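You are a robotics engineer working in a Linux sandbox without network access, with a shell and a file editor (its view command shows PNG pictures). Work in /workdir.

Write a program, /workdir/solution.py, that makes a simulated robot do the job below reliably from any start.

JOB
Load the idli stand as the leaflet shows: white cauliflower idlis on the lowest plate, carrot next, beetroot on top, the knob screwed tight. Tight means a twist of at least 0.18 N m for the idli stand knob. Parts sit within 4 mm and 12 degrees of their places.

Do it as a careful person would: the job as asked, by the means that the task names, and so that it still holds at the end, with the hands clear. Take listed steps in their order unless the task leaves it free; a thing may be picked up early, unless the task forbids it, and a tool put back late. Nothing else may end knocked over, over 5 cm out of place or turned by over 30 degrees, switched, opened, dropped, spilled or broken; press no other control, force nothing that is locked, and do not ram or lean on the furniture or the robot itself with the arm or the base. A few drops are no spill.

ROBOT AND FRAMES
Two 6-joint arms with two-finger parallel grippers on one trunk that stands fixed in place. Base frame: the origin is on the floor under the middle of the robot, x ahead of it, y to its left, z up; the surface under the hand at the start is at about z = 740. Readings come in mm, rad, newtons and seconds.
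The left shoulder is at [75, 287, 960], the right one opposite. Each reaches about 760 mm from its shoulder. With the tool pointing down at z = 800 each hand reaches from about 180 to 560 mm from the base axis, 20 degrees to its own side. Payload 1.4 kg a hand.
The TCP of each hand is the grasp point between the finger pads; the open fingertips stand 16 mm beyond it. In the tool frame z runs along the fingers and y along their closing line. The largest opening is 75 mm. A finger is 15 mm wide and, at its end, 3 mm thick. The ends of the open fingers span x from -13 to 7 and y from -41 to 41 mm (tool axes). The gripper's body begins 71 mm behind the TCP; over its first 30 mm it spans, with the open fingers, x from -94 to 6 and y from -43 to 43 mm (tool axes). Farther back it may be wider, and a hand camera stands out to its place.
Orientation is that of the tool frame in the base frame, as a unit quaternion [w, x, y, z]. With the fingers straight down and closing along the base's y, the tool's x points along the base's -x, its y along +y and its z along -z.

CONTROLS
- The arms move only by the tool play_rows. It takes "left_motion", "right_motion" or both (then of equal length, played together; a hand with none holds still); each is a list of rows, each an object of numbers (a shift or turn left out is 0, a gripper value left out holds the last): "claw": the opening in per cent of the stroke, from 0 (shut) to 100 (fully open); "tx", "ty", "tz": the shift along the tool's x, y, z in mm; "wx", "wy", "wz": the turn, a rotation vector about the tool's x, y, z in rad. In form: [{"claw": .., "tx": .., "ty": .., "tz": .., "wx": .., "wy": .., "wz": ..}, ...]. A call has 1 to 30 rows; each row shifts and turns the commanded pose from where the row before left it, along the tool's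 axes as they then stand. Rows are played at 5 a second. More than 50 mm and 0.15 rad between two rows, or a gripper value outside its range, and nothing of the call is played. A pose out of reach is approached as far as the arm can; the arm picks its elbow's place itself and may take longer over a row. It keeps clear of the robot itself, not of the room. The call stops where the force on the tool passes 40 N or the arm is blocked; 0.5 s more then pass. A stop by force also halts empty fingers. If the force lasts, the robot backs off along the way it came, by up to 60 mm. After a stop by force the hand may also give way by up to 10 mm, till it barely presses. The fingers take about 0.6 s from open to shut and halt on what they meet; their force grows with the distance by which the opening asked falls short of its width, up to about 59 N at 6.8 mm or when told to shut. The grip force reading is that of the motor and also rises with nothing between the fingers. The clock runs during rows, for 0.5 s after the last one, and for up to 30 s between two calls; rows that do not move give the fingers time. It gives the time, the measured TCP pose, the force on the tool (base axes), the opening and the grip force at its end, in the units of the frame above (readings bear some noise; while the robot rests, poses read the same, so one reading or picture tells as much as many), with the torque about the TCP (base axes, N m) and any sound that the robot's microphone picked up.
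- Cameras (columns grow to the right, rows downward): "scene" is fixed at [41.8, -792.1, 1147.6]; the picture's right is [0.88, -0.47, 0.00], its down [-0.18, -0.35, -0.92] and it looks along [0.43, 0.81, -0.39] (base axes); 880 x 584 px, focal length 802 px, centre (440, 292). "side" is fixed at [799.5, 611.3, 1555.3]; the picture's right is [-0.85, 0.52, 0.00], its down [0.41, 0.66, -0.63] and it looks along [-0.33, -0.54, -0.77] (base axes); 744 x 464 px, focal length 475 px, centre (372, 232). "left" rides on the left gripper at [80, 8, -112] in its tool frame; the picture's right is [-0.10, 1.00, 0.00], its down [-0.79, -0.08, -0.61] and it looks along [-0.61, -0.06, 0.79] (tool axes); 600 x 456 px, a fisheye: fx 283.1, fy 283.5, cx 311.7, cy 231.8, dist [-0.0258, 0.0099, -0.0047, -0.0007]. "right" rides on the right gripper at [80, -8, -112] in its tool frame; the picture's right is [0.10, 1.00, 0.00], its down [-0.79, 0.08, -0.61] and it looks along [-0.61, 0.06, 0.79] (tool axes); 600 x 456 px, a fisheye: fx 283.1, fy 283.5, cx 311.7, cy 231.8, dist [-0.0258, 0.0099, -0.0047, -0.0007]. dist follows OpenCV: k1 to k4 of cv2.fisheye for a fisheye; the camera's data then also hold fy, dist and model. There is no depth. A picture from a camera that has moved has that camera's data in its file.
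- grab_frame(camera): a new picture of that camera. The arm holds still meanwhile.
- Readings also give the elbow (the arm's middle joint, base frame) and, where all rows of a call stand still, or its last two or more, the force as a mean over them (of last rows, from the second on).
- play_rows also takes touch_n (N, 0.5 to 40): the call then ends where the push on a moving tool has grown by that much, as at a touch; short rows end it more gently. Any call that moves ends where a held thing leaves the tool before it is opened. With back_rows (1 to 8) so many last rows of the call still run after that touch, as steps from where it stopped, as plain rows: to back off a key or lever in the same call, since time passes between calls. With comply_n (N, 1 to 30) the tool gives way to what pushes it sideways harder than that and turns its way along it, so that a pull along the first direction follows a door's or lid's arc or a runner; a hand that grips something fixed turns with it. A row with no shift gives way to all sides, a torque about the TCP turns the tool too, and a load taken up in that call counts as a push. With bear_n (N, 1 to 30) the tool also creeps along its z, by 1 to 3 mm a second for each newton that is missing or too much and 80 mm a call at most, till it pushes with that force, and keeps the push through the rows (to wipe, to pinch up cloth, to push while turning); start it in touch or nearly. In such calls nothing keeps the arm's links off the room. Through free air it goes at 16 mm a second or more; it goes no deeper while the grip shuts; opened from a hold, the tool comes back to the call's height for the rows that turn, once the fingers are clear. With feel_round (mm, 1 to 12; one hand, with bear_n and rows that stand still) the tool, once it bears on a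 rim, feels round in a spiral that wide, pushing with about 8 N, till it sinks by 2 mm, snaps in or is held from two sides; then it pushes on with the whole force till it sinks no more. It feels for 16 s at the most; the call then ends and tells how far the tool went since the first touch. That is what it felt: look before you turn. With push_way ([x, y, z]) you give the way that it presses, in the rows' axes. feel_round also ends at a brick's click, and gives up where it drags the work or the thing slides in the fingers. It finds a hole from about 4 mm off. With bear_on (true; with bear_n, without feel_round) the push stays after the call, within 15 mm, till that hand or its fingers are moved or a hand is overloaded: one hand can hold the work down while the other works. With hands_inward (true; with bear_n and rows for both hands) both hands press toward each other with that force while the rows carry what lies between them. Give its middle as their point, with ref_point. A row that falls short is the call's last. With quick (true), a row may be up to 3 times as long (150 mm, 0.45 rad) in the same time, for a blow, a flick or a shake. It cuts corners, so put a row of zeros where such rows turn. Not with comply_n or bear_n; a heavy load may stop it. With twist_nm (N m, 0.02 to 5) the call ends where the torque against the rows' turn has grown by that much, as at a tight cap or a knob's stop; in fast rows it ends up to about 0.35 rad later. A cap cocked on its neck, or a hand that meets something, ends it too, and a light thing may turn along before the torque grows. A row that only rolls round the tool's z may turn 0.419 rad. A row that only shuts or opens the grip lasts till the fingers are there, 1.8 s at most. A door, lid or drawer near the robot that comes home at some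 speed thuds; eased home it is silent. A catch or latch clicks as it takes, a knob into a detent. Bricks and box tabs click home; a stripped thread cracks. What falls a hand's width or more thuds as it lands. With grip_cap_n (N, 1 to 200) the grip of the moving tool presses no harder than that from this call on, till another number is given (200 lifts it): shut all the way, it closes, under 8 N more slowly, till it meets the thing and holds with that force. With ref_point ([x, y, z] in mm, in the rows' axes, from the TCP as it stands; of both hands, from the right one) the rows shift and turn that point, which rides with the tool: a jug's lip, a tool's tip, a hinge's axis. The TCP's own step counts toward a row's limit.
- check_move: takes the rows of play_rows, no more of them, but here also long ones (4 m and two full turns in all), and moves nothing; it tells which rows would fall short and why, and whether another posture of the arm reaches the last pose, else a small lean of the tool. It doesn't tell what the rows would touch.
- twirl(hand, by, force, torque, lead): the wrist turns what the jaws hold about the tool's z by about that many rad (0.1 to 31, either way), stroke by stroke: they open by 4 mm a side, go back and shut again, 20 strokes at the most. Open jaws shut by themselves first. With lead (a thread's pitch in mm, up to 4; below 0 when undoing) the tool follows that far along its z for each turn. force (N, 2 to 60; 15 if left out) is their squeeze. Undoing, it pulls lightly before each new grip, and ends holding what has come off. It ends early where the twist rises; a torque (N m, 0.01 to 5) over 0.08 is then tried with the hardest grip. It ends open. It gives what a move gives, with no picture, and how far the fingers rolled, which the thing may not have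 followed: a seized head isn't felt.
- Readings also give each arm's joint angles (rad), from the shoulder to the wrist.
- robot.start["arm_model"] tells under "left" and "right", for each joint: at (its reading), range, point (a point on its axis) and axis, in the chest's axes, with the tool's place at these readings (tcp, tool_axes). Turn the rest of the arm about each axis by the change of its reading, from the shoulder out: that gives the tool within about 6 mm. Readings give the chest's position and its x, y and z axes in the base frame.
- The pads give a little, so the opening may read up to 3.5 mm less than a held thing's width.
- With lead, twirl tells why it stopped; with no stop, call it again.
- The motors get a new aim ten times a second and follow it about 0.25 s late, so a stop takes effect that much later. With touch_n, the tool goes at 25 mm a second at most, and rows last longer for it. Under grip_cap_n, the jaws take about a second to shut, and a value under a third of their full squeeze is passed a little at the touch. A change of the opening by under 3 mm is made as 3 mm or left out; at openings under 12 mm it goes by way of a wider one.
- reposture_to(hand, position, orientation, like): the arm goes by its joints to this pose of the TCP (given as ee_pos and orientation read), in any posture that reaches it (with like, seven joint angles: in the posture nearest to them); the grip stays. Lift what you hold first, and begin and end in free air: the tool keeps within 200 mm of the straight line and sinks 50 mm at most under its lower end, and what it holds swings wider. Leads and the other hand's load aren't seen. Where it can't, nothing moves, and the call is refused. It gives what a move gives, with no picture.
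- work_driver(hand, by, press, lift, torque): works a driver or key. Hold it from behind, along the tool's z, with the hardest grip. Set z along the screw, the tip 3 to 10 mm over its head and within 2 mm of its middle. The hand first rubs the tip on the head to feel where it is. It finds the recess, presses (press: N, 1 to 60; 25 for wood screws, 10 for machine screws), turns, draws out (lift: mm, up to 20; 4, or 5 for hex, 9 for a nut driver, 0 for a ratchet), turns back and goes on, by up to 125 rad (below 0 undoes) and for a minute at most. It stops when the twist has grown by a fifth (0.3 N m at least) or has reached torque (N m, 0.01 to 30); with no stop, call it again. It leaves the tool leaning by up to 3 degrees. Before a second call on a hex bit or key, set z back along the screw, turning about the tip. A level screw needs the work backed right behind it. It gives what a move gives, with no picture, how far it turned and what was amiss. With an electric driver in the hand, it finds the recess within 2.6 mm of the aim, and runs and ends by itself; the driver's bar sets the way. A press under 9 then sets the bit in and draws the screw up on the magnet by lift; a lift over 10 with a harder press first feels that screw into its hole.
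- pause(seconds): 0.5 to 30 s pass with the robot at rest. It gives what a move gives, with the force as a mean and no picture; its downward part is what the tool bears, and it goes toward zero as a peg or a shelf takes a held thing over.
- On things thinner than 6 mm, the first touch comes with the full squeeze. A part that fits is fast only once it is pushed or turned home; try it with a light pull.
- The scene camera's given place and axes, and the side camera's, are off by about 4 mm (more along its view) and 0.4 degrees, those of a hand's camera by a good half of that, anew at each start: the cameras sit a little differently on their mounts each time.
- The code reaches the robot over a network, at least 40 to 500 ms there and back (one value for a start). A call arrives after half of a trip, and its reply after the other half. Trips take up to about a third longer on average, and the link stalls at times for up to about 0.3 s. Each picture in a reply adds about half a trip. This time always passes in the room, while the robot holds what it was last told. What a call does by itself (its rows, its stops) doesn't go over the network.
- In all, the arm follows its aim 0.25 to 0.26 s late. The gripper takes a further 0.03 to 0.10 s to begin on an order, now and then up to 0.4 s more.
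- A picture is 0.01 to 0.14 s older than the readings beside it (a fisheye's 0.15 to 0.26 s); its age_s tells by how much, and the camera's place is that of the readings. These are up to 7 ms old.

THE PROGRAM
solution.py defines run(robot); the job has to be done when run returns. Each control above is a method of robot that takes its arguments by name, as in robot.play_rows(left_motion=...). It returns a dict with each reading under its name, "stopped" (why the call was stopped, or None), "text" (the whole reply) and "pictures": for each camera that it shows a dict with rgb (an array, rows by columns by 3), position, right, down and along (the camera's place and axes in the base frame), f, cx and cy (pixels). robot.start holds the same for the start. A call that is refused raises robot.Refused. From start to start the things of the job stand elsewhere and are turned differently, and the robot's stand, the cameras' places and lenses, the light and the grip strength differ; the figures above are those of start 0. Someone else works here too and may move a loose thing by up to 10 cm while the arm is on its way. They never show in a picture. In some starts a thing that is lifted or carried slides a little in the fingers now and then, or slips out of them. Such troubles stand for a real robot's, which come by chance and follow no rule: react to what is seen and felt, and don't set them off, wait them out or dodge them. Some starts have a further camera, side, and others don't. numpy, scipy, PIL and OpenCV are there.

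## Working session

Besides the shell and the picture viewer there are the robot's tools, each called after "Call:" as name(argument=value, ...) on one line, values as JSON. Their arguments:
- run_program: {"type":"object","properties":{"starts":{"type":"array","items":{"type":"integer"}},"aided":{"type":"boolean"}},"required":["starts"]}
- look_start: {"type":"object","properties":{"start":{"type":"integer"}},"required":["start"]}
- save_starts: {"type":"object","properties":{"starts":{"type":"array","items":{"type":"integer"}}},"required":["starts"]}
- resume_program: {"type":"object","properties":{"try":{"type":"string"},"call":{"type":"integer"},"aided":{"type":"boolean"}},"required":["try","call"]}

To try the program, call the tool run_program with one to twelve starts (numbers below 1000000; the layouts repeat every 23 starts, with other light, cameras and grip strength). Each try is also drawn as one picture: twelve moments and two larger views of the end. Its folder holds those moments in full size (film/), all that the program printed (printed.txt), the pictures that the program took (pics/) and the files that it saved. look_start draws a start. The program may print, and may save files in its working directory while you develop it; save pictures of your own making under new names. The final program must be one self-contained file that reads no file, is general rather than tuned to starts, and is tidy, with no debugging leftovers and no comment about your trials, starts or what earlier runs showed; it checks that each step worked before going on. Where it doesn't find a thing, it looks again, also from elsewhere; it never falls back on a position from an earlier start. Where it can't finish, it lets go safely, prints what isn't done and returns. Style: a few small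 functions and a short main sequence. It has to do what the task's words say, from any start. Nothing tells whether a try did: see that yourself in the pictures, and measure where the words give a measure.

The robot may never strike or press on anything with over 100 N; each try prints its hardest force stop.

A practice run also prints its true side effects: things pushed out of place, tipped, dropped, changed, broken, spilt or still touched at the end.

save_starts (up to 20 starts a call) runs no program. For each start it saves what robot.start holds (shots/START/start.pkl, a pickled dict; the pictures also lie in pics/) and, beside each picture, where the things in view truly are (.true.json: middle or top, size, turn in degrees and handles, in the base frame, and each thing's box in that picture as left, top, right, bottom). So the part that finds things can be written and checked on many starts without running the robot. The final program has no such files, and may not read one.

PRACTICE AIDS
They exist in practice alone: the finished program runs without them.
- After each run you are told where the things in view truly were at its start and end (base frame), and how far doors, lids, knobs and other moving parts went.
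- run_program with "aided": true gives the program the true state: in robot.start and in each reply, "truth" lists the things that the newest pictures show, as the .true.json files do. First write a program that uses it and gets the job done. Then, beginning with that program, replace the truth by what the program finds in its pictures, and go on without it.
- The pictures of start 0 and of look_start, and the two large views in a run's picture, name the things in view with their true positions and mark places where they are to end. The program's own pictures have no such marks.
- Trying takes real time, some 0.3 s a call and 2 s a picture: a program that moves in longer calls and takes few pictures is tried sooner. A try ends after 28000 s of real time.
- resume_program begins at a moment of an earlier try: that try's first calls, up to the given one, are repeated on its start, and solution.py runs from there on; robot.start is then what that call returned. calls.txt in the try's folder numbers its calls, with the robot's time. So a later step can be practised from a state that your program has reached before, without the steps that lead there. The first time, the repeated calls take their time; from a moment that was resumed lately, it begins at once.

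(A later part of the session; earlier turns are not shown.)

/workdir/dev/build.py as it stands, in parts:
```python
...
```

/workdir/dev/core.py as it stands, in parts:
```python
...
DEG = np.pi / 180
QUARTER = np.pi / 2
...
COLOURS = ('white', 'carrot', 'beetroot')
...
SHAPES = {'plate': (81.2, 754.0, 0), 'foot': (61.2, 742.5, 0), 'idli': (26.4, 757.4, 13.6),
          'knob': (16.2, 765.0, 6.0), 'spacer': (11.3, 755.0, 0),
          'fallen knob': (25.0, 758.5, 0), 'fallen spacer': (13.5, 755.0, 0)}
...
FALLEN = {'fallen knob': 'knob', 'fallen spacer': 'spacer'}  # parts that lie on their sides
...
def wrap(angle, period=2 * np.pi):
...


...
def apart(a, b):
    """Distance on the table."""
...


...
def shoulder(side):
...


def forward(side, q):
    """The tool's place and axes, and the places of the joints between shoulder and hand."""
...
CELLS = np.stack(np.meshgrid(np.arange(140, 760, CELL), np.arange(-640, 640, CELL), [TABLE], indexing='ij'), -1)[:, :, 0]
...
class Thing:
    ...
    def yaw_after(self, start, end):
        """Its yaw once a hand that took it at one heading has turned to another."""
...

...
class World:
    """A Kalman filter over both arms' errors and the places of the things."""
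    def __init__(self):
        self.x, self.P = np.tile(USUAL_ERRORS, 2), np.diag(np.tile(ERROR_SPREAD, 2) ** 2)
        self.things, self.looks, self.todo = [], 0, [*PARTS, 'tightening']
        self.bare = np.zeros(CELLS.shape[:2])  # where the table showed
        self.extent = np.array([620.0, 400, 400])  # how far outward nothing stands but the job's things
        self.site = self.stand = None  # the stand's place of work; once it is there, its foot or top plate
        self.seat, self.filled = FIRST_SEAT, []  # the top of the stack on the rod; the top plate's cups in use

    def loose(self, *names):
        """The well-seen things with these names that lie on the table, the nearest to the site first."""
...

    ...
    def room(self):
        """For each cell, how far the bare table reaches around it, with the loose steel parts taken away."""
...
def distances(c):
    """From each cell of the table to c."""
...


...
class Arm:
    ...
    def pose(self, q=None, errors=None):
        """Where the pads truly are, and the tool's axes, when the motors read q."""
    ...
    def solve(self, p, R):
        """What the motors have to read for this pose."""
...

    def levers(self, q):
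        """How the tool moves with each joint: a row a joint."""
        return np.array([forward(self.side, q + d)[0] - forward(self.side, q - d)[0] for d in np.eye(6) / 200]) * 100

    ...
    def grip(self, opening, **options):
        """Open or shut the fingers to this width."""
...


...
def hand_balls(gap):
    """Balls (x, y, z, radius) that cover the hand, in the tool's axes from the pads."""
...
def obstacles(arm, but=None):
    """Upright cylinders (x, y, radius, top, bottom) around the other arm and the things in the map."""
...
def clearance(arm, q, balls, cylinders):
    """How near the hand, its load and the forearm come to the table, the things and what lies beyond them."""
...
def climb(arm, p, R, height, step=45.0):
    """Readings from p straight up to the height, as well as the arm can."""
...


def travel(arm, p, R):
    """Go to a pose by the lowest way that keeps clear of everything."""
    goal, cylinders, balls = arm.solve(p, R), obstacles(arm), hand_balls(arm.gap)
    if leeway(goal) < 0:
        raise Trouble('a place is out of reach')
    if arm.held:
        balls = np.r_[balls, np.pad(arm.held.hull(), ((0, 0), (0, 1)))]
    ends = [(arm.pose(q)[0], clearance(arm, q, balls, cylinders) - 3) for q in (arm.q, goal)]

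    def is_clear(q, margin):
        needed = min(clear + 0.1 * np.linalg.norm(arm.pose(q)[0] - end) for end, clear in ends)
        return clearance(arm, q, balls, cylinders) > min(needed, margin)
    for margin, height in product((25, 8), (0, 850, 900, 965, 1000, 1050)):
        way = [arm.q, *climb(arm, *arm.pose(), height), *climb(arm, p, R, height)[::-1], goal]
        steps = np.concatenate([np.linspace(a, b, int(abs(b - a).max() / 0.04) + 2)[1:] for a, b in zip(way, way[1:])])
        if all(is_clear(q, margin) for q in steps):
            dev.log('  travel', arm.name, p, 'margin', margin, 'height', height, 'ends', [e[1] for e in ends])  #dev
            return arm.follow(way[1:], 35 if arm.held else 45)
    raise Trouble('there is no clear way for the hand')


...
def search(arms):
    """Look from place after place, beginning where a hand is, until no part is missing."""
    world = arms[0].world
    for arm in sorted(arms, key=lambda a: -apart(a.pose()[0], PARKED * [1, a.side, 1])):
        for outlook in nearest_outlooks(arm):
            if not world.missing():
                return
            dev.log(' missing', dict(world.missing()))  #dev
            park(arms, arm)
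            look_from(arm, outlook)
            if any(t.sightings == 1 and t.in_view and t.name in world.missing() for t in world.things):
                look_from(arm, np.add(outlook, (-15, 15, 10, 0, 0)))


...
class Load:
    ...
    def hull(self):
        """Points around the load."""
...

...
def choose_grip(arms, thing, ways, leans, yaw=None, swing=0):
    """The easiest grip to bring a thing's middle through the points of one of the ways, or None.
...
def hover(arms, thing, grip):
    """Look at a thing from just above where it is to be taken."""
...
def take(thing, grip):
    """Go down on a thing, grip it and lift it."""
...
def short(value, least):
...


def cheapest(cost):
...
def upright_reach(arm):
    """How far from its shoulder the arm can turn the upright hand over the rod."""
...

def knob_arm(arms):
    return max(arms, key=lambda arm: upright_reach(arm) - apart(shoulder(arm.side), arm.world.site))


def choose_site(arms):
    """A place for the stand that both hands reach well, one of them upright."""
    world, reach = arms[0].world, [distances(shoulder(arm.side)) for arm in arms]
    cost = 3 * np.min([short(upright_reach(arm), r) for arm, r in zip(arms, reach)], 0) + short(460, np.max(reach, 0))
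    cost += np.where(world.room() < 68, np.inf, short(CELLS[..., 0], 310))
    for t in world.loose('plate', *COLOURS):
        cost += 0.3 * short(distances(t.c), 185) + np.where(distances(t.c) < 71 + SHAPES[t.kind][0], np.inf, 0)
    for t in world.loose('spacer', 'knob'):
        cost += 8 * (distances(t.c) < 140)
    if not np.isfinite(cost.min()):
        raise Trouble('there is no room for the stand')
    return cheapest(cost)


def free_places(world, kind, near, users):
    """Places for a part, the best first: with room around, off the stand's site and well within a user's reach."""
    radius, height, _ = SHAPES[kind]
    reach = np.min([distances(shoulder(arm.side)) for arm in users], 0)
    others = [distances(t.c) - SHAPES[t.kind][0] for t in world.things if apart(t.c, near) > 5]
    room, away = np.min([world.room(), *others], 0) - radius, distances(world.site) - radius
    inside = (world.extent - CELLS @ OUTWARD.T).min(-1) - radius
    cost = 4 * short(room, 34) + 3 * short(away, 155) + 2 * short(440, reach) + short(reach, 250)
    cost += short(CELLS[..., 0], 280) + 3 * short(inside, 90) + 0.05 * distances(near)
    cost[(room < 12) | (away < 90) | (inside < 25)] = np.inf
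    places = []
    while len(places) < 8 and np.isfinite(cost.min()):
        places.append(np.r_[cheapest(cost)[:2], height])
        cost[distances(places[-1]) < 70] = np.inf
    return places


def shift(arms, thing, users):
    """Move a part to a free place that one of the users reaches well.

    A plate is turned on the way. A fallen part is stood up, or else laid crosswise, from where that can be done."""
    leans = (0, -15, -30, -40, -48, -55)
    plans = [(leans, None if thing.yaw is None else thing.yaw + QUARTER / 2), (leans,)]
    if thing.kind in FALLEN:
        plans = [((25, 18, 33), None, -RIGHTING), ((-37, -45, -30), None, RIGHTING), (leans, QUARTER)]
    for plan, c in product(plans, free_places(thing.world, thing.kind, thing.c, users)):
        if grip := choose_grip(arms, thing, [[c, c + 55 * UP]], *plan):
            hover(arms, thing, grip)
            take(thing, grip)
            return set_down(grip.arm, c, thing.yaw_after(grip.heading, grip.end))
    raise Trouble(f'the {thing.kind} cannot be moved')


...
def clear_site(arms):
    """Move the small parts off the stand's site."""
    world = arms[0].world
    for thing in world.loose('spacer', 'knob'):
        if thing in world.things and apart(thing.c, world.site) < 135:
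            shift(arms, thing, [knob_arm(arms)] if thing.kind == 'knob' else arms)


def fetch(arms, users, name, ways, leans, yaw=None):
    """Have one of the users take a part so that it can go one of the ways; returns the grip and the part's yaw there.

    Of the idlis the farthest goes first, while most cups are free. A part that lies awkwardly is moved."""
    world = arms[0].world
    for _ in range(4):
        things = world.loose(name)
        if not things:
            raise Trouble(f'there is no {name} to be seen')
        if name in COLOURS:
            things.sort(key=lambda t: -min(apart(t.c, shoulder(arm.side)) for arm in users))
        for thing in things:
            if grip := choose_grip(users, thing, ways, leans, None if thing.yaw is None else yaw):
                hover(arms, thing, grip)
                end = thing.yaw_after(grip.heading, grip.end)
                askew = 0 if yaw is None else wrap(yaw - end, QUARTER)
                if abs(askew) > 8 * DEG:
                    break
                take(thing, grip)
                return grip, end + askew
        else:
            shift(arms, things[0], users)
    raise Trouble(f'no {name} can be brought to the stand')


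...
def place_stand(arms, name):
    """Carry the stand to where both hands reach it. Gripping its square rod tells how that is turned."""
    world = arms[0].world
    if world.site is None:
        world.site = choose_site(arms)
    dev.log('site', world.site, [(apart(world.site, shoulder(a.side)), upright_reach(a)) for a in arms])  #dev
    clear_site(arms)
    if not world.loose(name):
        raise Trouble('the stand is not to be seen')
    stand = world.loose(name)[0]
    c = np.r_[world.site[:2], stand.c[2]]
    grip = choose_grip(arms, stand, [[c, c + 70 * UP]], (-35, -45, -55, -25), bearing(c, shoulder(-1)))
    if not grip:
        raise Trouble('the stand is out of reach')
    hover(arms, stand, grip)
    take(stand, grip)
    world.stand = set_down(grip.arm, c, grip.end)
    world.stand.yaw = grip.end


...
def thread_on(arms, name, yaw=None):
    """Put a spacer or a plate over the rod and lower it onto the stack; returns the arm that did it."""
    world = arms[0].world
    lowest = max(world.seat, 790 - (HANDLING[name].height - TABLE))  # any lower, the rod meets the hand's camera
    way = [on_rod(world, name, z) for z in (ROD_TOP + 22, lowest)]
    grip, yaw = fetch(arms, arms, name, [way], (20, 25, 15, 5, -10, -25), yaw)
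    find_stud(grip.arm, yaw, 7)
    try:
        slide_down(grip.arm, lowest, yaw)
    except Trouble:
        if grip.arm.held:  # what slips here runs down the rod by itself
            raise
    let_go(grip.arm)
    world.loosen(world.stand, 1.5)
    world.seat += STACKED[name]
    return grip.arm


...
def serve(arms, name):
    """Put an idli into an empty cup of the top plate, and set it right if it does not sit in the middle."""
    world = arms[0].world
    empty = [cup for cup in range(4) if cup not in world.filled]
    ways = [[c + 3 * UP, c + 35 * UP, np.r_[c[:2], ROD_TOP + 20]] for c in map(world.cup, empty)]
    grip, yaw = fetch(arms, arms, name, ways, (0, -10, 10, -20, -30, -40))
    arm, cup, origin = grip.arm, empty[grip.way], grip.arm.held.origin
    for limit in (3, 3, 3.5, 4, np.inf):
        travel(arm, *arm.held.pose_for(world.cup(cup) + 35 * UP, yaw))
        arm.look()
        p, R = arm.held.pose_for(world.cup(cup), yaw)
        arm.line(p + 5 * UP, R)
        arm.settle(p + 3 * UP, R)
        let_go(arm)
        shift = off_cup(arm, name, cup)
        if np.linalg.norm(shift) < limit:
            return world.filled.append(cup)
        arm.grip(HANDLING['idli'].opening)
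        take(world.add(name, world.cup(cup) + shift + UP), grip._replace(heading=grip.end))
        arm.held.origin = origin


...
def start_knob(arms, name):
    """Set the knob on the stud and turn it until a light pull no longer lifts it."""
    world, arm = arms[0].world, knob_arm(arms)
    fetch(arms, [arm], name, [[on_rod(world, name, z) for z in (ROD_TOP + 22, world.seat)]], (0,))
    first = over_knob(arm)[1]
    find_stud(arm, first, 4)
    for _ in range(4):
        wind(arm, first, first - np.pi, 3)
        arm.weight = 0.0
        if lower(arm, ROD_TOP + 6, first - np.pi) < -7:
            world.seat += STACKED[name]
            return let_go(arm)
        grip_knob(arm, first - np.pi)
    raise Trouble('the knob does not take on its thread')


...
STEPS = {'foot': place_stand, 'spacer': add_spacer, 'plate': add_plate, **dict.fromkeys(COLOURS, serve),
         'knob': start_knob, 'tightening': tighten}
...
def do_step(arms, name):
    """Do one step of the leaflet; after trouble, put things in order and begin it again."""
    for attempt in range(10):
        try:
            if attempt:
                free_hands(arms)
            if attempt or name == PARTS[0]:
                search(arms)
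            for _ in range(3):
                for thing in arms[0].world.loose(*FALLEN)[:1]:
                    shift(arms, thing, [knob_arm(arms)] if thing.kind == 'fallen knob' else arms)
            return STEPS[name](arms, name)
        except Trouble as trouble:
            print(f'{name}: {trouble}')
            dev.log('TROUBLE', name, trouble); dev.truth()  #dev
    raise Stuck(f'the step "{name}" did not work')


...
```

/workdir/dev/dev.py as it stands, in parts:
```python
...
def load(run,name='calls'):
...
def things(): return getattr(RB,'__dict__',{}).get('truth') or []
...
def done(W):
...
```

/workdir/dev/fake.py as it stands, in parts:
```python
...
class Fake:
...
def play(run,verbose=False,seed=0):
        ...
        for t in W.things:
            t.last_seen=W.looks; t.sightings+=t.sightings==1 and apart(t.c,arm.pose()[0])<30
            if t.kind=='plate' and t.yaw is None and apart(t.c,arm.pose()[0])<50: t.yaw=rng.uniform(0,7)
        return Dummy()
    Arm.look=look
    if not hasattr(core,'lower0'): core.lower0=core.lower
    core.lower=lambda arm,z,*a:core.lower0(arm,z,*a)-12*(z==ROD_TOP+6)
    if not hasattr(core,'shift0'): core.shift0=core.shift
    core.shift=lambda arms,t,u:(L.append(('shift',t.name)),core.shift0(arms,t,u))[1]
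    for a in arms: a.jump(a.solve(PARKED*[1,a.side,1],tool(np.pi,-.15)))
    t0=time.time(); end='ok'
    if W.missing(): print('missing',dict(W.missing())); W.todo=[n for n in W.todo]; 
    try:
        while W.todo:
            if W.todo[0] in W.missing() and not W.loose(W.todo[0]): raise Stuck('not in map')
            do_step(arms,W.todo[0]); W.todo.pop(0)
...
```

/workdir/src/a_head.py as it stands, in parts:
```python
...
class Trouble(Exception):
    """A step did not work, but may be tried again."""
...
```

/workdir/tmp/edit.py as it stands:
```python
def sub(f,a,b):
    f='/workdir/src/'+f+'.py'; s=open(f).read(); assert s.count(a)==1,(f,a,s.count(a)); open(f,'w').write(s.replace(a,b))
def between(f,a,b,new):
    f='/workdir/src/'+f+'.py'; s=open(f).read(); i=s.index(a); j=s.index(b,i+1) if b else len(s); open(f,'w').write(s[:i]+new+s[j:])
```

```bash
cd /workdir && python3 dev/fake.py -v 013_start5 > tmp/o1 2>&1; grep -n "DONE 2 left" tmp/o1; head -12 tmp/o1 | cut -c1-200; sed -n "$(grep -n 'DONE 2 left' tmp/o1 | cut -d: -f1),+30p" tmp/o1 | cut -c1-200
```

```text
2 site [356.  20. 740.] [[407.45 410] [435.91 400]]
2  grip spacer [341.9 -11.5 755. ] [right [220.   0. 220.   0.] 0] 3.93
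3   travel right [341.9 -11.5 806.5] margin 25 height 0 ends [100.72 41.48]
7   travel right [ 336.  -148.   806.5] margin 25 height 0 ends [60.23 53.76]
10  set down spacer [ 0.2 -0.   1.1] [ 0. -0. -0.]
13  grip spacer [411.4 -40.1 755. ] [right [250.   0. 250.   0.] 0] 3.93
14   travel right [411.4 -40.1 806.5] margin 25 height 0 ends [37.60 41.48]
18   travel right [ 343.9 -204.2  806.5] margin 25 height 0 ends [56.09 46.61]
21  set down spacer [0.2 0.  1.1] [ 0. -0.  0.]
24  grip spacer [400.6  88.5 755.2] [left [160.   0. 160.   0.] 0] 3.91
24   travel right [ 280. -420.  980.] margin 25 height 0 ends [37.64 101.29]
27   travel left [400.6  88.5 806.7] margin 25 height 0 ends [101.39 41.48]sed: -e expression #1, char 1: unknown command: ','
```

```bash
cd /workdir && n=$(grep -n 'grip knob' tmp/o1 | head -1 | cut -d: -f1); sed -n "$((n-3)),+34p" tmp/o1 | cut -c1-200
```

```text
281   travel right [ 280. -420.  980.] margin 25 height 0 ends [32.70 101.29]
284   travel left [336.2 312.  806.5] margin 25 height 0 ends [101.25 40.12]
288   travel left [354.6  18.  944.5] margin 25 height 965 ends [63.96 20.33]
296  grip knob [ 673.7 -113.1  764.1] None inf
296  grip knob [ 673.7 -113.1  764.1] None inf
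296  grip knob [ 673.7 -113.1  764.1] None inf
296  grip knob [ 673.7 -113.1  764.1] [right [230. -55. 270.   0.] 0] 9.13
296   travel left [280. 420. 980.] margin 25 height 0 ends [18.44 101.28]
299   travel right [ 673.7 -113.1  818.1] margin 25 height 0 ends [101.28 35.26]
knob: there is no clear way for the hand
303 TROUBLE knob there is no clear way for the hand
304   travel right [ 673.6 -113.1  818.9] margin 25 height 0 ends [60.73 41.31]
307  set down knob [-0.3 -0.3  0.6] [-0.   0.1 -0. ]
310  grip knob [ 673.4 -113.4  765. ] None inf
310  grip knob [ 673.4 -113.4  765. ] None inf
310  grip knob [ 673.4 -113.4  765. ] None inf
310  grip knob [ 673.4 -113.4  765. ] [right [230. -55. 270.   0.] 0] 8.70
311   travel right [ 673.4 -113.4  819. ] margin 25 height 0 ends [31.00 35.26]
knob: there is no clear way for the hand
315 TROUBLE knob there is no clear way for the hand
316   travel right [ 673.4 -113.4  819. ] margin 25 height 0 ends [61.40 41.61]
319  set down knob [-0.3 -0.3  0.6] [-0.   0.1 -0. ]
322  grip knob [ 673.1 -113.7  765. ] None inf
322  grip knob [ 673.1 -113.7  765. ] None inf
322  grip knob [ 673.1 -113.7  765. ] None inf
322  grip knob [ 673.1 -113.7  765. ] [right [230. -55. 270.   0.] 0] 8.70
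323   travel right [ 673.1 -113.7  819. ] margin 25 height 0 ends [31.09 35.26]
knob: there is no clear way for the hand
327 TROUBLE knob there is no clear way for the hand
328   travel right [ 673.1 -113.7  819. ] margin 25 height 0 ends [61.70 41.90]
331  set down knob [-0.3 -0.3  0.6] [-0.   0.1 -0. ]
334  grip knob [ 672.8 -113.9  765. ] None inf
334  grip knob [ 672.8 -113.9  765. ] None inf
334  grip knob [ 672.8 -113.9  765. ] None inf
334  grip knob [ 672.8 -113.9  765. ] [right [230. -55. 270.   0.] 0] 8.70
```

```bash
cd /workdir && cat > tmp/dbg2.py <<'EOF'
import sys; sys.path.insert(0,'/workdir/dev')
import fake,core,dev; from core import *
old=core.travel
class Done(BaseException): pass
def travel(arm,p,R):
    try: return old(arm,p,R)
    except Trouble:
        goal,cyl,balls=arm.solve(p,R),obstacles(arm),hand_balls(arm.gap)
        if arm.held: balls=np.r_[balls,np.pad(arm.held.hull(),((0,0),(0,1)))]
        print('from',arm.pose()[0],'to',p,'stand',arm.world.stand.c,'extent',arm.world.extent,np.round(arm.q,2).tolist(),np.round(goal,2).tolist())
        for h in (0,850,900,965,1000,1050):
            way=[arm.q,*climb(arm,*arm.pose(),h),*climb(arm,p,R,h)[::-1],goal]
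            steps=np.concatenate([np.linspace(a,b,int(abs(b-a).max()/0.04)+2)[1:] for a,b in zip(way,way[1:])])
            cl=[clearance(arm,q,balls,cyl) for q in steps]; i=np.argmin(cl)
            print(h,np.round(cl).astype(int).tolist(),arm.pose(steps[i])[0], 'nothings',clearance(arm,steps[i],balls,cyl[:1]))
        raise Done
core.travel=travel
try: fake.play('/workdir/runs/'+sys.argv[1])
except Done: pass
EOF
python3 tmp/dbg2.py 013_start5 & python3 tmp/dbg2.py 014_start4; wait
```

```text
from [339.9 291.4 814.2] to [ 280. -420.  980.] stand [358.5  25.8 868. ] extent [734.9 548.5 535.9] [1.09, 1.05, 1.14, 0.01, 1.42, -0.05] [-0.44, -0.03, 1.79, 1.27, 1.48, -0.42]
0 [17, -4, -25, -34, -35, -16, -20, -15, -9, -1, 13, 26, 34, 47, 62, 77, 91, 105, 119, 132, 146, 161, 175, 176, 167, 157, 147, 136, 124, 126, 132, 138, 144, 149, 151, 137, 129, 117, 104] [429.6 195.2 840.7] nothings 100.242100275893
850 [7, 6, 7, 16, -3, -15, -20, -12, -18, -15, 3, 17, 24, 35, 41, 48, 59, 74, 86, 98, 111, 125, 139, 153, 167, 180, 172, 163, 153, 143, 132, 127, 133, 138, 143, 148, 153, 149, 139, 128, 117, 104] [413.3 213.9 867.1] nothings 123.34847217329286
900 [7, 6, 7, 6, 6, 6, 7, 27, 22, 19, 25, 14, 9, 15, 27, 44, 60, 61, 61, 66, 75, 87, 100, 111, 123, 135, 148, 161, 175, 175, 167, 158, 149, 139, 134, 138, 142, 146, 150, 154, 158, 148, 138, 127, 116, 104] [339.9 291.9 842.7] nothings 80.95273493689933
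965 [7, 6, 7, 6, 6, 7, 6, 6, 6, 7, 6, 6, 6, 6, 7, 27, 49, 72, 68, 63, 64, 68, 75, 86, 99, 96, 95, 98, 104, 113, 124, 136, 146, 156, 166, 177, 182, 174, 166, 157, 148, 149, 152, 155, 157, 159, 162, 164, 160, 147, 137, 127, 116, 104] [340.2 292.  942.4] nothings 100.93913974116458
1000 [7, 6, 7, 6, 6, 7, 6, 6, 6, 7, 6, 6, 6, 6, 7, 11, 16, 22, 28, 34, 51, 70, 91, 92, 91, 93, 98, 106, 114, 110, 108, 109, 111, 117, 125, 135, 143, 150, 159, 169, 168, 162, 156, 158, 161, 163, 166, 169, 171, 174, 176, 174, 164, 156, 148, 139, 130, 118, 107, 106, 105, 104] [340.2 292.  940.5] nothings 100.92100173297445
1050 [7, 6, 7, 6, 6, 6, 7, 6, 6, 6, 7, 6, 6, 6, 6, 7, 11, 16, 22, 28, 34, 33, 32, 32, 32, 32, 32, 33, 34, 51, 70, 90, 111, 133, 143, 148, 154, 162, 161, 160, 161, 163, 167, 173, 180, 188, 192, 195, 197, 200, 203, 206, 208, 211, 214, 216, 217, 212, 203, 199, 193, 183, 175, 166, 156, 145, 142, 141, 135, 128, 121, 114, 109, 109, 108, 106, 104] [340.3 292.2 947.8] nothings 101.00075830871515
from [ 673.7 -113.2  818. ] to [332.  304.  818.9] stand [354.6  18.  868. ] extent [714.9 557.4 508.1] [0.17, 1.08, 1.05, 0.17, 1.0, -0.43] [1.06, 1.1, 1.0, 0.12, 1.13, -0.28]
0 [50, 58, 62, 62, 62, 62, 62, 62, 62, 62, 51, 37, 23, 11, 1, -7, -12, -13, -10, -4, 6, 17, 11] [436.1 240.  819.1] nothings 62.48813699564846
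850 [48, 52, 57, 63, 71, 79, 88, 94, 94, 94, 94, 82, 66, 51, 37, 23, 11, 1, -7, -12, -13, -10, -4, 6, 17, 6, 5, 6, 11] [436.1 239.9 850.3] nothings 93.76082803818076
900 [49, 54, 60, 64, 68, 72, 77, 83, 91, 99, 108, 118, 128, 121, 106, 91, 77, 63, 48, 34, 22, 15, 12, 15, 22, 17, 15, 19, 21, 6, 5, 5, 5, 6, 5, 5, 11] [332.3 304.5 879.6] nothings 113.17263094637542
965 [48, 53, 58, 63, 68, 73, 76, 80, 84, 88, 97, 106, 114, 123, 132, 138, 145, 153, 161, 166, 154, 145, 132, 120, 106, 94, 83, 74, 68, 66, 64, 58, 56, 58, 63, 57, 39, 22, 18, 13, 9, 5, 1, 3, 5, 5, 5, 6, 5, 5, 6, 5, 5, 11] [330.1 299.4 935. ] nothings 120.06353758115671
1000 [48, 53, 58, 63, 68, 73, 76, 80, 83, 87, 89, 91, 94, 96, 99, 102, 109, 116, 124, 131, 139, 146, 152, 159, 167, 175, 185, 175, 165, 157, 144, 132, 122, 113, 107, 103, 98, 91, 87, 85, 86, 78, 57, 39, 22, 22, 22, 22, 22, 22, 18, 13, 9, 5, 1, 4, 5, 5, 5, 6, 5, 5, 6, 5, 5, 11] [330.1 299.4 934.1] nothings 120.06318195197099
1050 [48, 54, 59, 63, 66, 70, 75, 78, 82, 86, 90, 99, 108, 117, 126, 135, 137, 140, 142, 145, 148, 151, 162, 173, 185, 196, 201, 208, 211, 209, 198, 189, 180, 173, 168, 164, 161, 158, 149, 140, 134, 129, 125, 124, 114, 96, 78, 63, 49, 44, 38, 33, 27, 22, 22, 22, 21, 21, 22, 22, 17, 13, 9, 5, 1, -2, 5, 5, 5, 5, 6, 5, 5, 5, 6, 5, 5, 11] [332.  303.9 934.5] nothings 121.99276828749004
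```

```bash
cd /workdir && cat > tmp/sites.py <<'EOF'
import sys,glob,pickle; sys.path.insert(0,'/workdir/dev')
import fake,core,dev; from core import *
for run in sorted(glob.glob('/workdir/runs/01[34]_start*'),key=lambda r:int(r.split('start')[1])):
    M=pickle.load(open(run+'/map.pkl','rb')); e=pickle.load(open(run+'/calls.pkl','rb'))
    robot=fake.Fake(e['r']); W=World(); arms=[Arm(robot,n,W) for n in('left','right')]
    W.x[:54]=M['x'][:54]; W.bare=M['bare']
    for name,c,k in M['things']: t=W.add(name,c); t.sightings=k
    reach=[distances(shoulder(a.side)) for a in arms]; out=[]
    for a,r in zip(arms,reach):
        cost=3*short(upright_reach(a),r)+short(460,np.max(reach,0))+np.where(W.room()<68,np.inf,short(CELLS[...,0],310))
        for t in W.loose('plate',*COLOURS): cost+=0.3*short(distances(t.c),185)+np.where(distances(t.c)<71+SHAPES[t.kind][0],np.inf,0)
        for t in W.loose('spacer','knob'): cost+=8*(distances(t.c)<140)
        out.append((upright_reach(a),cheapest(cost)[:2].astype(int).tolist(),int(cost.min())))
    k=W.loose('knob'); f=W.loose('foot')
    print(run[14:],'knob',k and k[0].c[:2].astype(int),[int(apart(k[0].c,shoulder(a.side))) for a in arms] if k else '','foot',f and f[0].c[:2].astype(int),out)
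EOF
python3 tmp/sites.py
```

```text
013_start0 knob [354  15] [409, 431] foot [473  15] [(415, [312, 32], 32), (400, [312, 8], 39)]
013_start1 knob [375 109] [368, 516] foot [482  58] [(420, [312, -16], 11), (375, [312, -24], 13)]
013_start2 knob [ 298 -112] [476, 302] foot [459 -51] [(405, [316, -12], 16), (395, [316, -68], 8)]
013_start3 knob [375 -54] [474, 399] foot [491 -43] [(375, [312, 24], 32), (405, [312, -8], 32)]
013_start4 knob [730 -11] [739, 730] foot [489  16] [(405, [328, 32], 24), (420, [328, 4], 32)]
014_start4 knob [693 -48] [722, 681] foot [452 -19] [(410, [360, 24], 16), (380, [360, -68], 51)]
013_start5 knob [ 673 -113] [739, 641] foot [542 -11] [(410, [356, 20], 24), (400, [356, -48], 30)]
013_start6 knob [648  80] [627, 700] foot [492  92] [(415, [312, 32], 22), (370, [312, -16], 61)]
013_start7 knob [ 608 -157] [714, 566] foot [488 -84] [(385, [312, 12], 32), (395, [312, -40], 24)]
013_start8 knob [336 -22] [424, 392] foot [483  32] [(400, [312, 76], 24), (400, [316, 4], 47)]
013_start9 knob [347 -35] [442, 390] foot [458  13] [(390, [312, 4], 24), (410, [312, 0], 24)]
013_start10 knob [589 103] [564, 665] foot [488  54] [(410, [352, 52], 24), (420, [312, 12], 32)]
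013_start11 knob [ 629 -126] [711, 595] foot [487 -90] [(410, [296, -32], 47), (380, [312, -84], 24)]
014_start12 knob [344 -61] [459, 371] foot [534 -98] [(420, [288, -52], 63), (405, [312, -84], 40)]
014_start13 knob [313 -96] [470, 324] foot [544  69] [(405, [312, -16], 16), (405, [312, -20], 16)]
014_start14 knob [ 621 -198] [751, 570] foot [563 -49] [(400, [312, -8], 24), (385, [312, -32], 24)]
014_start15 knob [392 108] [383, 527] foot [506  45] [(385, [324, 76], 32), (420, [312, 36], 45)]
014_start16 knob [270  76] [306, 431] foot [454  69] [(400, [312, 84], 35), (410, [308, 24], 52)]
014_start17 knob [ 412 -144] [567, 384] foot [ 534 -105] [(405, [316, -40], 94), (395, [316, -80], 32)]
014_start18 knob [665 -78] [714, 645] foot [520  15] [(420, [312, 68], 24), (365, [312, -40], 41)]
014_start19 knob [ 581 -250] [758, 523] foot [447  13] [(370, [312, 32], 20), (415, [312, 12], 16)]
014_start20 knob [471 -86] [564, 464] foot [ 632 -111] [(380, [360, 256], 196), (405, [360, -48], 27)]
014_start21 knob [582 -40] [623, 583] foot [512 120] [(380, [308, 88], 41), (420, [292, 48], 76)]
014_start22 knob [599 -65] [651, 587] foot [450   2] [(395, [312, -4], 24), (405, [312, -12], 24)]
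```

```bash
cd /workdir && cat >> tmp/dbg2.py <<'EOF'
EOF
python3 - <<'EOF'
s=open('/workdir/tmp/dbg2.py').read()
s=s.replace("        raise Done","        for q in (arm.q,goal):\n            print([(np.round(c).tolist(),round(clearance(arm,q,balls,c[None]))) for c in cyl if clearance(arm,q,balls,c[None])<40], [ (b.tolist(),round(clearance(arm,q,b[None],cyl))) for b in balls if clearance(arm,q,b[None],cyl)<15][:5]); print(arm.pose(q)[1].round(2).tolist(), forward(arm.side,q)[2])\n        raise Done").replace("for h in (0,850,900,965,1000,1050):","for h in ():")
open('/workdir/tmp/dbg3.py','w').write(s)
EOF
python3 tmp/dbg3.py 013_start5
```

```text
from [ 673.7 -113.2  818. ] to [332.  304.  818.9] stand [354.6  18.  868. ] extent [714.9 557.4 508.1] [0.17, 1.08, 1.05, 0.17, 1.0, -0.43] [1.06, 1.1, 1.0, 0.12, 1.13, -0.28]
[] []
[[-0.37, -0.77, 0.53], [-0.44, 0.64, 0.63], [-0.82, 0.0, -0.57]] [array([  79.7, -296.6,  960. ]), array([ 308.7, -256.5, 1085.1]), array([ 545. , -215.2, 1007.1]), array([ 599.6, -205.6,  958. ])]
[([280.0, 420.0, 110.0, 1300.0, 940.0], 11), ([355.0, 18.0, 81.0, 861.0, 0.0], 30), ([350.0, 66.0, 27.0, 883.0, 0.0], 36)] [([-85.0, 28.0, -67.0, 9.0], 11), ([-84.0, 33.0, -77.0, 10.0], 14)]
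[[-0.0, -1.0, -0.0], [-0.57, -0.0, 0.82], [-0.82, 0.0, -0.57]] [array([  69.8, -282.6,  960. ]), array([ 185.3,  -77.4, 1079.4]), array([ 303.9,  133.3, 1007.5]), array([332.9, 184.8, 962.9])]
```

```bash
cd /workdir && cat > tmp/e1.py <<'EOF'
import sys; sys.path.insert(0,'/workdir/tmp')
from edit import *
between('g_hold','def knob_arm','def free_places','''def choose_site(arms):
    """A place for the stand that both hands reach well, and the arm that can turn the knob there."""
    world, reach = arms[0].world, [distances(shoulder(arm.side)) for arm in arms]
    cost = np.where(world.room() < 68, np.inf, short(CELLS[..., 0], 310) + short(460, np.max(reach, 0)))
    for t in world.loose('plate', *COLOURS):
        cost += 0.3 * short(distances(t.c), 185) + np.where(distances(t.c) < 71 + SHAPES[t.kind][0], np.inf, 0)
    for t in world.loose('spacer', 'knob'):
        cost += 8 * (distances(t.c) < 140)
    if not np.isfinite(cost.min()):
        raise Trouble('there is no room for the stand')
    cost = {arm: cost + 3 * short(upright_reach(arm), r) + sum(0.3 * arm.reach(t.c) for t in world.loose('knob'))
            for arm, r in zip(arms, reach)}
    turner = min(arms, key=lambda arm: cost[arm].min())
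    return cheapest(cost[turner]), turner


''')
sub('e_arm','''    def levers(self, q):''','''    def reach(self, c):
        """How far from the shoulder a place lies."""
        return apart(c, shoulder(self.side))

    def levers(self, q):''')
sub('g_hold','''def shift(arms, thing, users):
    """Move a part to a free place that one of the users reaches well.

    A plate is turned on the way. A fallen part is stood up, or else laid crosswise, from where that can be done."""
    leans = (0, -15, -30, -40, -48, -55)
''','''def shift(arms, thing):
    """Move a part to a free place within good reach of the hand that needs it; a far one first comes nearer.

    A plate is turned on the way. A fallen part is stood up, or else laid crosswise, from where that can be done."""
    nearest, leans = min(arms, key=lambda arm: arm.reach(thing.c)), (0, -15, -30, -40, -48, -55)
    users = [nearest] if nearest.reach(thing.c) > 560 else takers(arms, thing.name)
''')
sub('g_hold','''def shift(arms''','''def takers(arms, name):
    """The arms that can bring such a part to the stand."""
    return [arms[0].world.turner] if FALLEN.get(name, name) == 'knob' else arms


def shift(arms''')
sub('g_hold',"shift(arms, thing, [knob_arm(arms)] if thing.kind == 'knob' else arms)","shift(arms, thing)")
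sub('g_hold','''def fetch(arms, users, name, ways, leans, yaw=None):
    """Have one of the users take a part so that''','''def fetch(arms, name, ways, leans, yaw=None):
    """Take a part so that''')
sub('g_hold','''    world = arms[0].world
    for _ in range(4):
        things''','''    world, users = arms[0].world, takers(arms, name)
    for _ in range(5):
        things''')
sub('g_hold',"-min(apart(t.c, shoulder(arm.side)) for arm in users)","-min(arm.reach(t.c) for arm in arms)")
sub('g_hold',"shift(arms, things[0], users)","shift(arms, things[0])")
sub('h_job',"world.site = choose_site(arms)","world.site, world.turner = choose_site(arms)")
sub('h_job',"fetch(arms, arms, name, [way]","fetch(arms, name, [way]")
sub('h_job',"fetch(arms, arms, name, ways","fetch(arms, name, ways")
sub('h_job','''    world, arm = arms[0].world, knob_arm(arms)
    fetch(arms, [arm], name,''','''    world, arm = arms[0].world, arms[0].world.turner
    fetch(arms, name,''')
sub('h_job',"world, arm = arms[0].world, knob_arm(arms)","world, arm = arms[0].world, arms[0].world.turner")
sub('h_job',"shift(arms, thing, [knob_arm(arms)] if thing.kind == 'fallen knob' else arms)","shift(arms, thing)")
sub('h_job','''            for _ in range(3):
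                for thing in arms[0].world.loose(*FALLEN)[:1]:''','''            for _ in range(3 if arms[0].world.turner else 0):
                for thing in arms[0].world.loose(*FALLEN)[:1]:''')
sub('d_map','''        self.site = self.stand = None  # the stand's place of work; once it is there, its foot or top plate
''','''        self.site = self.stand = None  # the stand's place of work; once it is there, its foot or top plate
        self.turner = None  # the arm that can turn the knob there
''')
sub('f_plan',"product((25, 8), ","product((25, 8, 3), ")
EOF
python3 tmp/e1.py && python3 dev/build.py && (python3 dev/fake.py 014_start4 013_start5 013_start6 013_start7 013_start10 013_start11 014_start14 > tmp/o1 2>&1 &  python3 dev/fake.py 014_start18 014_start19 014_start21 014_start22 013_start1 013_start8 013_start3 > tmp/o2 2>&1; wait); cat tmp/o1 tmp/o2
```

```text
Traceback (most recent call last):
  File "/workdir/dev/fake.py", line 65, in <module>
    if r!='-v': play('/workdir/runs/'+r,'-v' in sys.argv)
                ~~~~^^^^^^^^^^^^^^^^^^^^^^^^^^^^^^^^^^^^^
  File "/workdir/dev/fake.py", line 56, in play
    do_step(arms,W.todo[0]); W.todo.pop(0)
    ~~~~~~~^^^^^^^^^^^^^^^^
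  File "/workdir/dev/core.py", line 1485, in do_step
    return STEPS[name](arms, name)
           ~~~~~~~~~~~^^^^^^^^^^^^
  File "/workdir/dev/core.py", line 1268, in place_stand
    clear_site(arms)
    ~~~~~~~~~~^^^^^^
  File "/workdir/dev/core.py", line 1232, in clear_site
    shift(arms, thing)
    ~~~~~^^^^^^^^^^^^^
TypeError: play.<locals>.<lambda>() missing 1 required positional argument: 'u'
Traceback (most recent call last):
  File "/workdir/dev/fake.py", line 65, in <module>
    if r!='-v': play('/workdir/runs/'+r,'-v' in sys.argv)
                ~~~~^^^^^^^^^^^^^^^^^^^^^^^^^^^^^^^^^^^^^
  File "/workdir/dev/fake.py", line 56, in play
    do_step(arms,W.todo[0]); W.todo.pop(0)
    ~~~~~~~^^^^^^^^^^^^^^^^
  File "/workdir/dev/core.py", line 1485, in do_step
    return STEPS[name](arms, name)
           ~~~~~~~~~~~^^^^^^^^^^^^
  File "/workdir/dev/core.py", line 1268, in place_stand
    clear_site(arms)
    ~~~~~~~~~~^^^^^^
  File "/workdir/dev/core.py", line 1232, in clear_site
    shift(arms, thing)
    ~~~~~^^^^^^^^^^^^^
TypeError: play.<locals>.<lambda>() missing 1 required positional argument: 'u'
```

```bash
cd /workdir && cat > tmp/e1.py <<'EOF'
import sys; sys.path.insert(0,'/workdir/tmp')
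from edit import *
between('h_job','            for _ in range(3 if arms','            return STEPS','')
between('g_hold','def fetch(','','''def fetch(arms, name, ways, leans, yaw=None):
    """Take a part so that it can go one of the ways; returns the grip and the part's yaw there.

    Of the idlis the farthest goes first, while most cups are free. A part that lies awkwardly is moved."""
    world = arms[0].world
    for _ in range(6):
        things = world.loose(name)
        if name in COLOURS:
            things.sort(key=lambda t: -min(arm.reach(t.c) for arm in arms))
        for thing in things:
            if grip := choose_grip(takers(arms, name), thing, ways, leans, None if thing.yaw is None else yaw):
                hover(arms, thing, grip)
                end = thing.yaw_after(grip.heading, grip.end)
                askew = 0 if yaw is None else wrap(yaw - end, QUARTER)
                if abs(askew) > 8 * DEG:
                    break
                take(thing, grip)
                return grip, end + askew
        else:
            things += world.loose('fallen ' + name)
            if not things:
                raise Trouble(f'there is no {name} to be seen')
            shift(arms, things[0])
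    raise Trouble(f'no {name} can be brought to the stand')


''')
sub('g_hold',"for thing in world.loose('spacer', 'knob'):\n        if thing in","for thing in world.loose('spacer', 'knob', *FALLEN):\n        if thing in")
EOF
python3 tmp/e1.py; sed -i "s/core.shift=lambda arms,t,u:(L.append(('shift',t.name)),core.shift0(arms,t,u))/core.shift=lambda arms,t:(L.append(('shift',t.name)),core.shift0(arms,t))/" dev/fake.py; python3 dev/build.py && (python3 dev/fake.py 014_start4 013_start5 013_start6 013_start7 013_start10 013_start11 014_start14 > tmp/o1 2>&1 &  python3 dev/fake.py 014_start18 014_start19 014_start21 014_start22 013_start1 013_start8 013_start3 > tmp/o2 2>&1; wait); cat tmp/o1 tmp/o2
```

```text
014_start4 ok site [360.  24.] [407, 441] calls 370 rows 2366 cpu 19 shifts ['spacer', 'spacer', 'spacer', 'knob', 'knob'] tight ways 4 worst grips [('knob', 9.5), ('white', 8.8), ('spacer', 8.4)] none 4
013_start5 ok site [356. -48.] [456, 388] calls 342 rows 2209 cpu 20 shifts ['spacer', 'spacer', 'knob'] tight ways 4 worst grips [('white', 8.1), ('spacer', 7.8), ('plate', 7.7)] none 1
013_start6 ok site [312.  32.] [367, 416] calls 331 rows 2068 cpu 18 shifts ['spacer', 'spacer', 'knob'] tight ways 5 worst grips [('white', 8.6), ('white', 8.4), ('white', 8.0)] none 1
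013_start7 ok site [312. -40.] [423, 362] calls 363 rows 2256 cpu 21 shifts ['spacer', 'spacer', 'spacer', 'spacer', 'knob'] tight ways 4 worst grips [('plate', 10.3), ('white', 8.1), ('carrot', 7.0)] none 5
013_start10 ok site [352.  52.] [383, 457] calls 350 rows 2210 cpu 19 shifts ['spacer', 'spacer', 'spacer', 'knob'] tight ways 5 worst grips [('white', 9.0), ('white', 7.7), ('spacer', 7.3)] none 1
missing {'carrot': 1, 'beetroot': 1}
013_start11 FAIL not in map 4 site [312. -84.] [459, 331] calls 301 rows 1955 cpu 18 shifts ['spacer', 'spacer', 'spacer'] tight ways 4 worst grips [('spacer', 7.8), ('white', 7.6), ('white', 7.2)] none 0
014_start14 ok site [312. -32.] [416, 367] calls 357 rows 2236 cpu 20 shifts ['spacer', 'spacer', 'spacer', 'knob'] tight ways 5 worst grips [('plate', 8.5), ('white', 8.0), ('spacer', 7.2)] none 1
014_start18 ok site [312. -40.] [423, 362] calls 355 rows 2207 cpu 21 shifts ['spacer', 'spacer', 'spacer', 'knob'] tight ways 4 worst grips [('white', 7.7), ('white', 7.3), ('carrot', 7.2)] none 1
014_start19 ok site [312.  12.] [382, 401] calls 330 rows 2061 cpu 20 shifts ['spacer', 'spacer'] tight ways 5 worst grips [('spacer', 7.9), ('white', 7.6), ('spacer', 7.6)] none 0
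014_start21 ok site [308.  88.] [326, 460] calls 365 rows 2348 cpu 23 shifts ['spacer', 'spacer', 'spacer', 'knob'] tight ways 6 worst grips [('white', 9.0), ('white', 8.1), ('carrot', 7.5)] none 1
014_start22 ok site [312. -12.] [401, 382] calls 348 rows 2161 cpu 21 shifts ['spacer', 'spacer', 'spacer', 'knob'] tight ways 4 worst grips [('white', 7.9), ('white', 7.6), ('carrot', 7.0)] none 1
013_start1 ok site [312. -16.] [404, 379] calls 325 rows 2035 cpu 18 shifts ['spacer', 'spacer'] tight ways 5 worst grips [('white', 8.2), ('white', 7.8), ('carrot', 7.7)] none 1
013_start8 ok site [312.  76.] [337, 452] calls 344 rows 2214 cpu 20 shifts ['spacer', 'spacer', 'knob'] tight ways 7 worst grips [('white', 8.9), ('white', 8.2), ('carrot', 7.4)] none 0
013_start3 ok site [312.  -8.] [397, 385] calls 360 rows 2209 cpu 20 shifts ['spacer', 'spacer', 'knob', 'spacer'] tight ways 5 worst grips [('white', 7.8), ('carrot', 7.0), ('spacer', 6.9)] none 0
```

```bash
cd /workdir && cat tmp/t_lie2.py; cat solution.py | tail -50; ls runs/015_start12
```

```text
import sys,pickle,glob; sys.path.insert(0,'/workdir/dev')
from show import *
def blob(mask,width):
    disc=cv2.getStructuringElement(cv2.MORPH_ELLIPSE,(width,width))
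    labels=ndimage.label(np.pad(cv2.morphologyEx(np.uint8(mask),cv2.MORPH_OPEN,disc),1,constant_values=1))[0][1:-1,1:-1]
    return labels==2+np.bincount(labels.ravel(),minlength=3)[2:].argmax()
def lying(self,kind,guess):
    if apart(guess,self.t)>1.0*(self.t[2]-guess[2]): return None
    cells=np.r_[guess[:2],759]+grid([36,36,0],(73,73,1)).reshape(73,73,3)
    solid,black,grey,free=(self.at(m,self.project(cells)) for m in(self.solid,self.black,self.grey,self.free))
    head,steel=blob((black>.5)|(free<.5),13),blob((solid-black>.5)|(free<.5),7 if kind=='knob' else 11)
    if kind=='knob':
        if not(400<head.sum()<1100 and 50<steel.sum()<300): return None
        d=cells[head].mean(0)-cells[steel].mean(0)
        if not 15<np.linalg.norm(d)<23: return None
        c=cells[head].mean(0); ring_=self.at(self.solid,self.project(c+34*ring(24))).mean()
        return 'knob',c,np.arctan2(d[1],d[0]),ring_,steel.sum(),np.linalg.norm(d)
    if head.any() or not 160<steel.sum()<380: return None
    dy,dx=np.gradient(grey); z=((dx+1j*dy)[ndimage.binary_erosion(steel,iterations=3)]**2)
    if abs(z.sum())<.75*abs(z).sum(): return None
    c=cells[steel].mean(0); ring_=self.at(self.solid,self.project(c+19*ring(24))).mean()
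    return 'spacer',c,np.angle(z.sum())/2+QUARTER,ring_,steel.sum(),abs(z.sum())/abs(z).sum()
if __name__=='__main__':
  for run in sys.argv[1:]:
    r='/workdir/runs/'+run; L,K=data(r); out=[]
    for n in K:
        if n>=len(L): continue
        v,l=view(r,n); got=[]
        for kind,g in v.guesses([('knob',765.),('spacer',755.)]):
            if any(apart(g,t[2])<SHAPES[t[1]][0] and t[3] for t in l['things']): continue
            if any(apart(g,x)<25 for x in got): continue
            s=lying(v,kind,g)
            if s and not any(apart(s[1],x)<10 for x in got): got.append(s[1]); out.append((n,*s,v.t[2]-759,apart(g,v.t)/(v.t[2]-759)))
    print('==',run,len(K),'looks',len(out),'found')
    groups=[]
    for o in out:
        for g in groups:
            if apart(g[0][2],o[2])<14 and g[0][1]==o[1]: g.append(o); break
        else: groups.append([o])
    for g in groups:
        c=np.array([o[2][:2] for o in g]); per=np.pi if g[0][1]=='spacer' else 2*np.pi; a=np.array([o[3] for o in g]); m=np.angle(np.exp(1j*a*2*np.pi/per).sum())*per/2/np.pi
        print(g[0][1],len(g),'n',[o[0] for o in g][:6],'at',np.median(c,0),'maxdev',abs(c-np.median(c,0)).max(0),'dir',round(m/DEG),np.int32(wrap(a-m,per)/DEG)[:14],'ring %.2f %.2f'%(min(o[4] for o in g),max(o[4] for o in g)),'steel',min(o[5] for o in g),max(o[5] for o in g),'d %.2f %.2f'%(min(o[6] for o in g),max(o[6] for o in g)))
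import os,sys; os.environ['OMP_NUM_THREADS']=os.environ['OPENBLAS_NUM_THREADS']='1'; sys.path.insert(0,'/workdir/dev')
import dev
from core import *
def run(robot):
    robot=dev.Tape(robot); world=World(); arms=[Arm(robot,n,world) for n in ('left','right')]
    survey(arms); dev.keep(arms); dev.truth()
    things=world.loose('knob')+world.loose('spacer')
    rng=np.random.default_rng(int(things[0].c[0]))
    spots=[]
    for k,t in enumerate(things):
        try:
            grip=choose_grip(arms,t,[[t.c+55*UP]],(-45,-48))
            if not grip: continue
            arm=grip.arm; c=t.c.copy(); hover(arms,t,grip); take(t,grip)
            done=False
            for lean in (38,30,20):
                for h in rng.permutation(HEADINGS):
                    R=tool(h,lean*DEG); p=np.r_[c[:2],759 if t.kind=='knob' else 755]
                    if np.isfinite(awkwardness(arm,[p,p+55*UP],R,hand_balls(45),obstacles(arm))):
                        travel(arm,p+55*UP,R); arm.line(p+10*UP,R); arm.line(p,R,3); let_go(arm); arm.look(); done=True
                        dev.log('LAID',t.kind,p,h/DEG,lean-grip.lean/DEG); break
                if done: break
            if not done: let_go(arm)
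            spots.append((t.kind,c))
        except Trouble as e:
            dev.log('TROUBLE',e); free_hands(arms)
    dev.truth()
    for kind,c in spots: 
        world.things=[t for t in world.things if apart(t.c,c)>25]
    for arm in arms:
        park(arms,arm)
        for o in OUTLOOKS[:6]: look_from(arm,o)
    for kind,c in spots:
        arm=min(arms,key=lambda a:apart(shoulder(a.side),c)); park(arms,arm); arm.grip(45)
        for lean in (35,10,0,-20,-47):
            for h in rng.permutation(HEADINGS):
                R=tool(h,lean*DEG); p=np.r_[c[:2],810]
                if np.isfinite(awkwardness(arm,[p],R,hand_balls(45),obstacles(arm))):
                    with suppress(Trouble):
                        travel(arm,p,R); arm.look(); dev.log('VIEW',kind,c,h/DEG,lean)
                    break
    dev.truth(); park(arms)
calls.pkl
calls.txt
film
film.png
log.txt
looks.pkl
map.pkl
pics
printed.txt
solution.py
```

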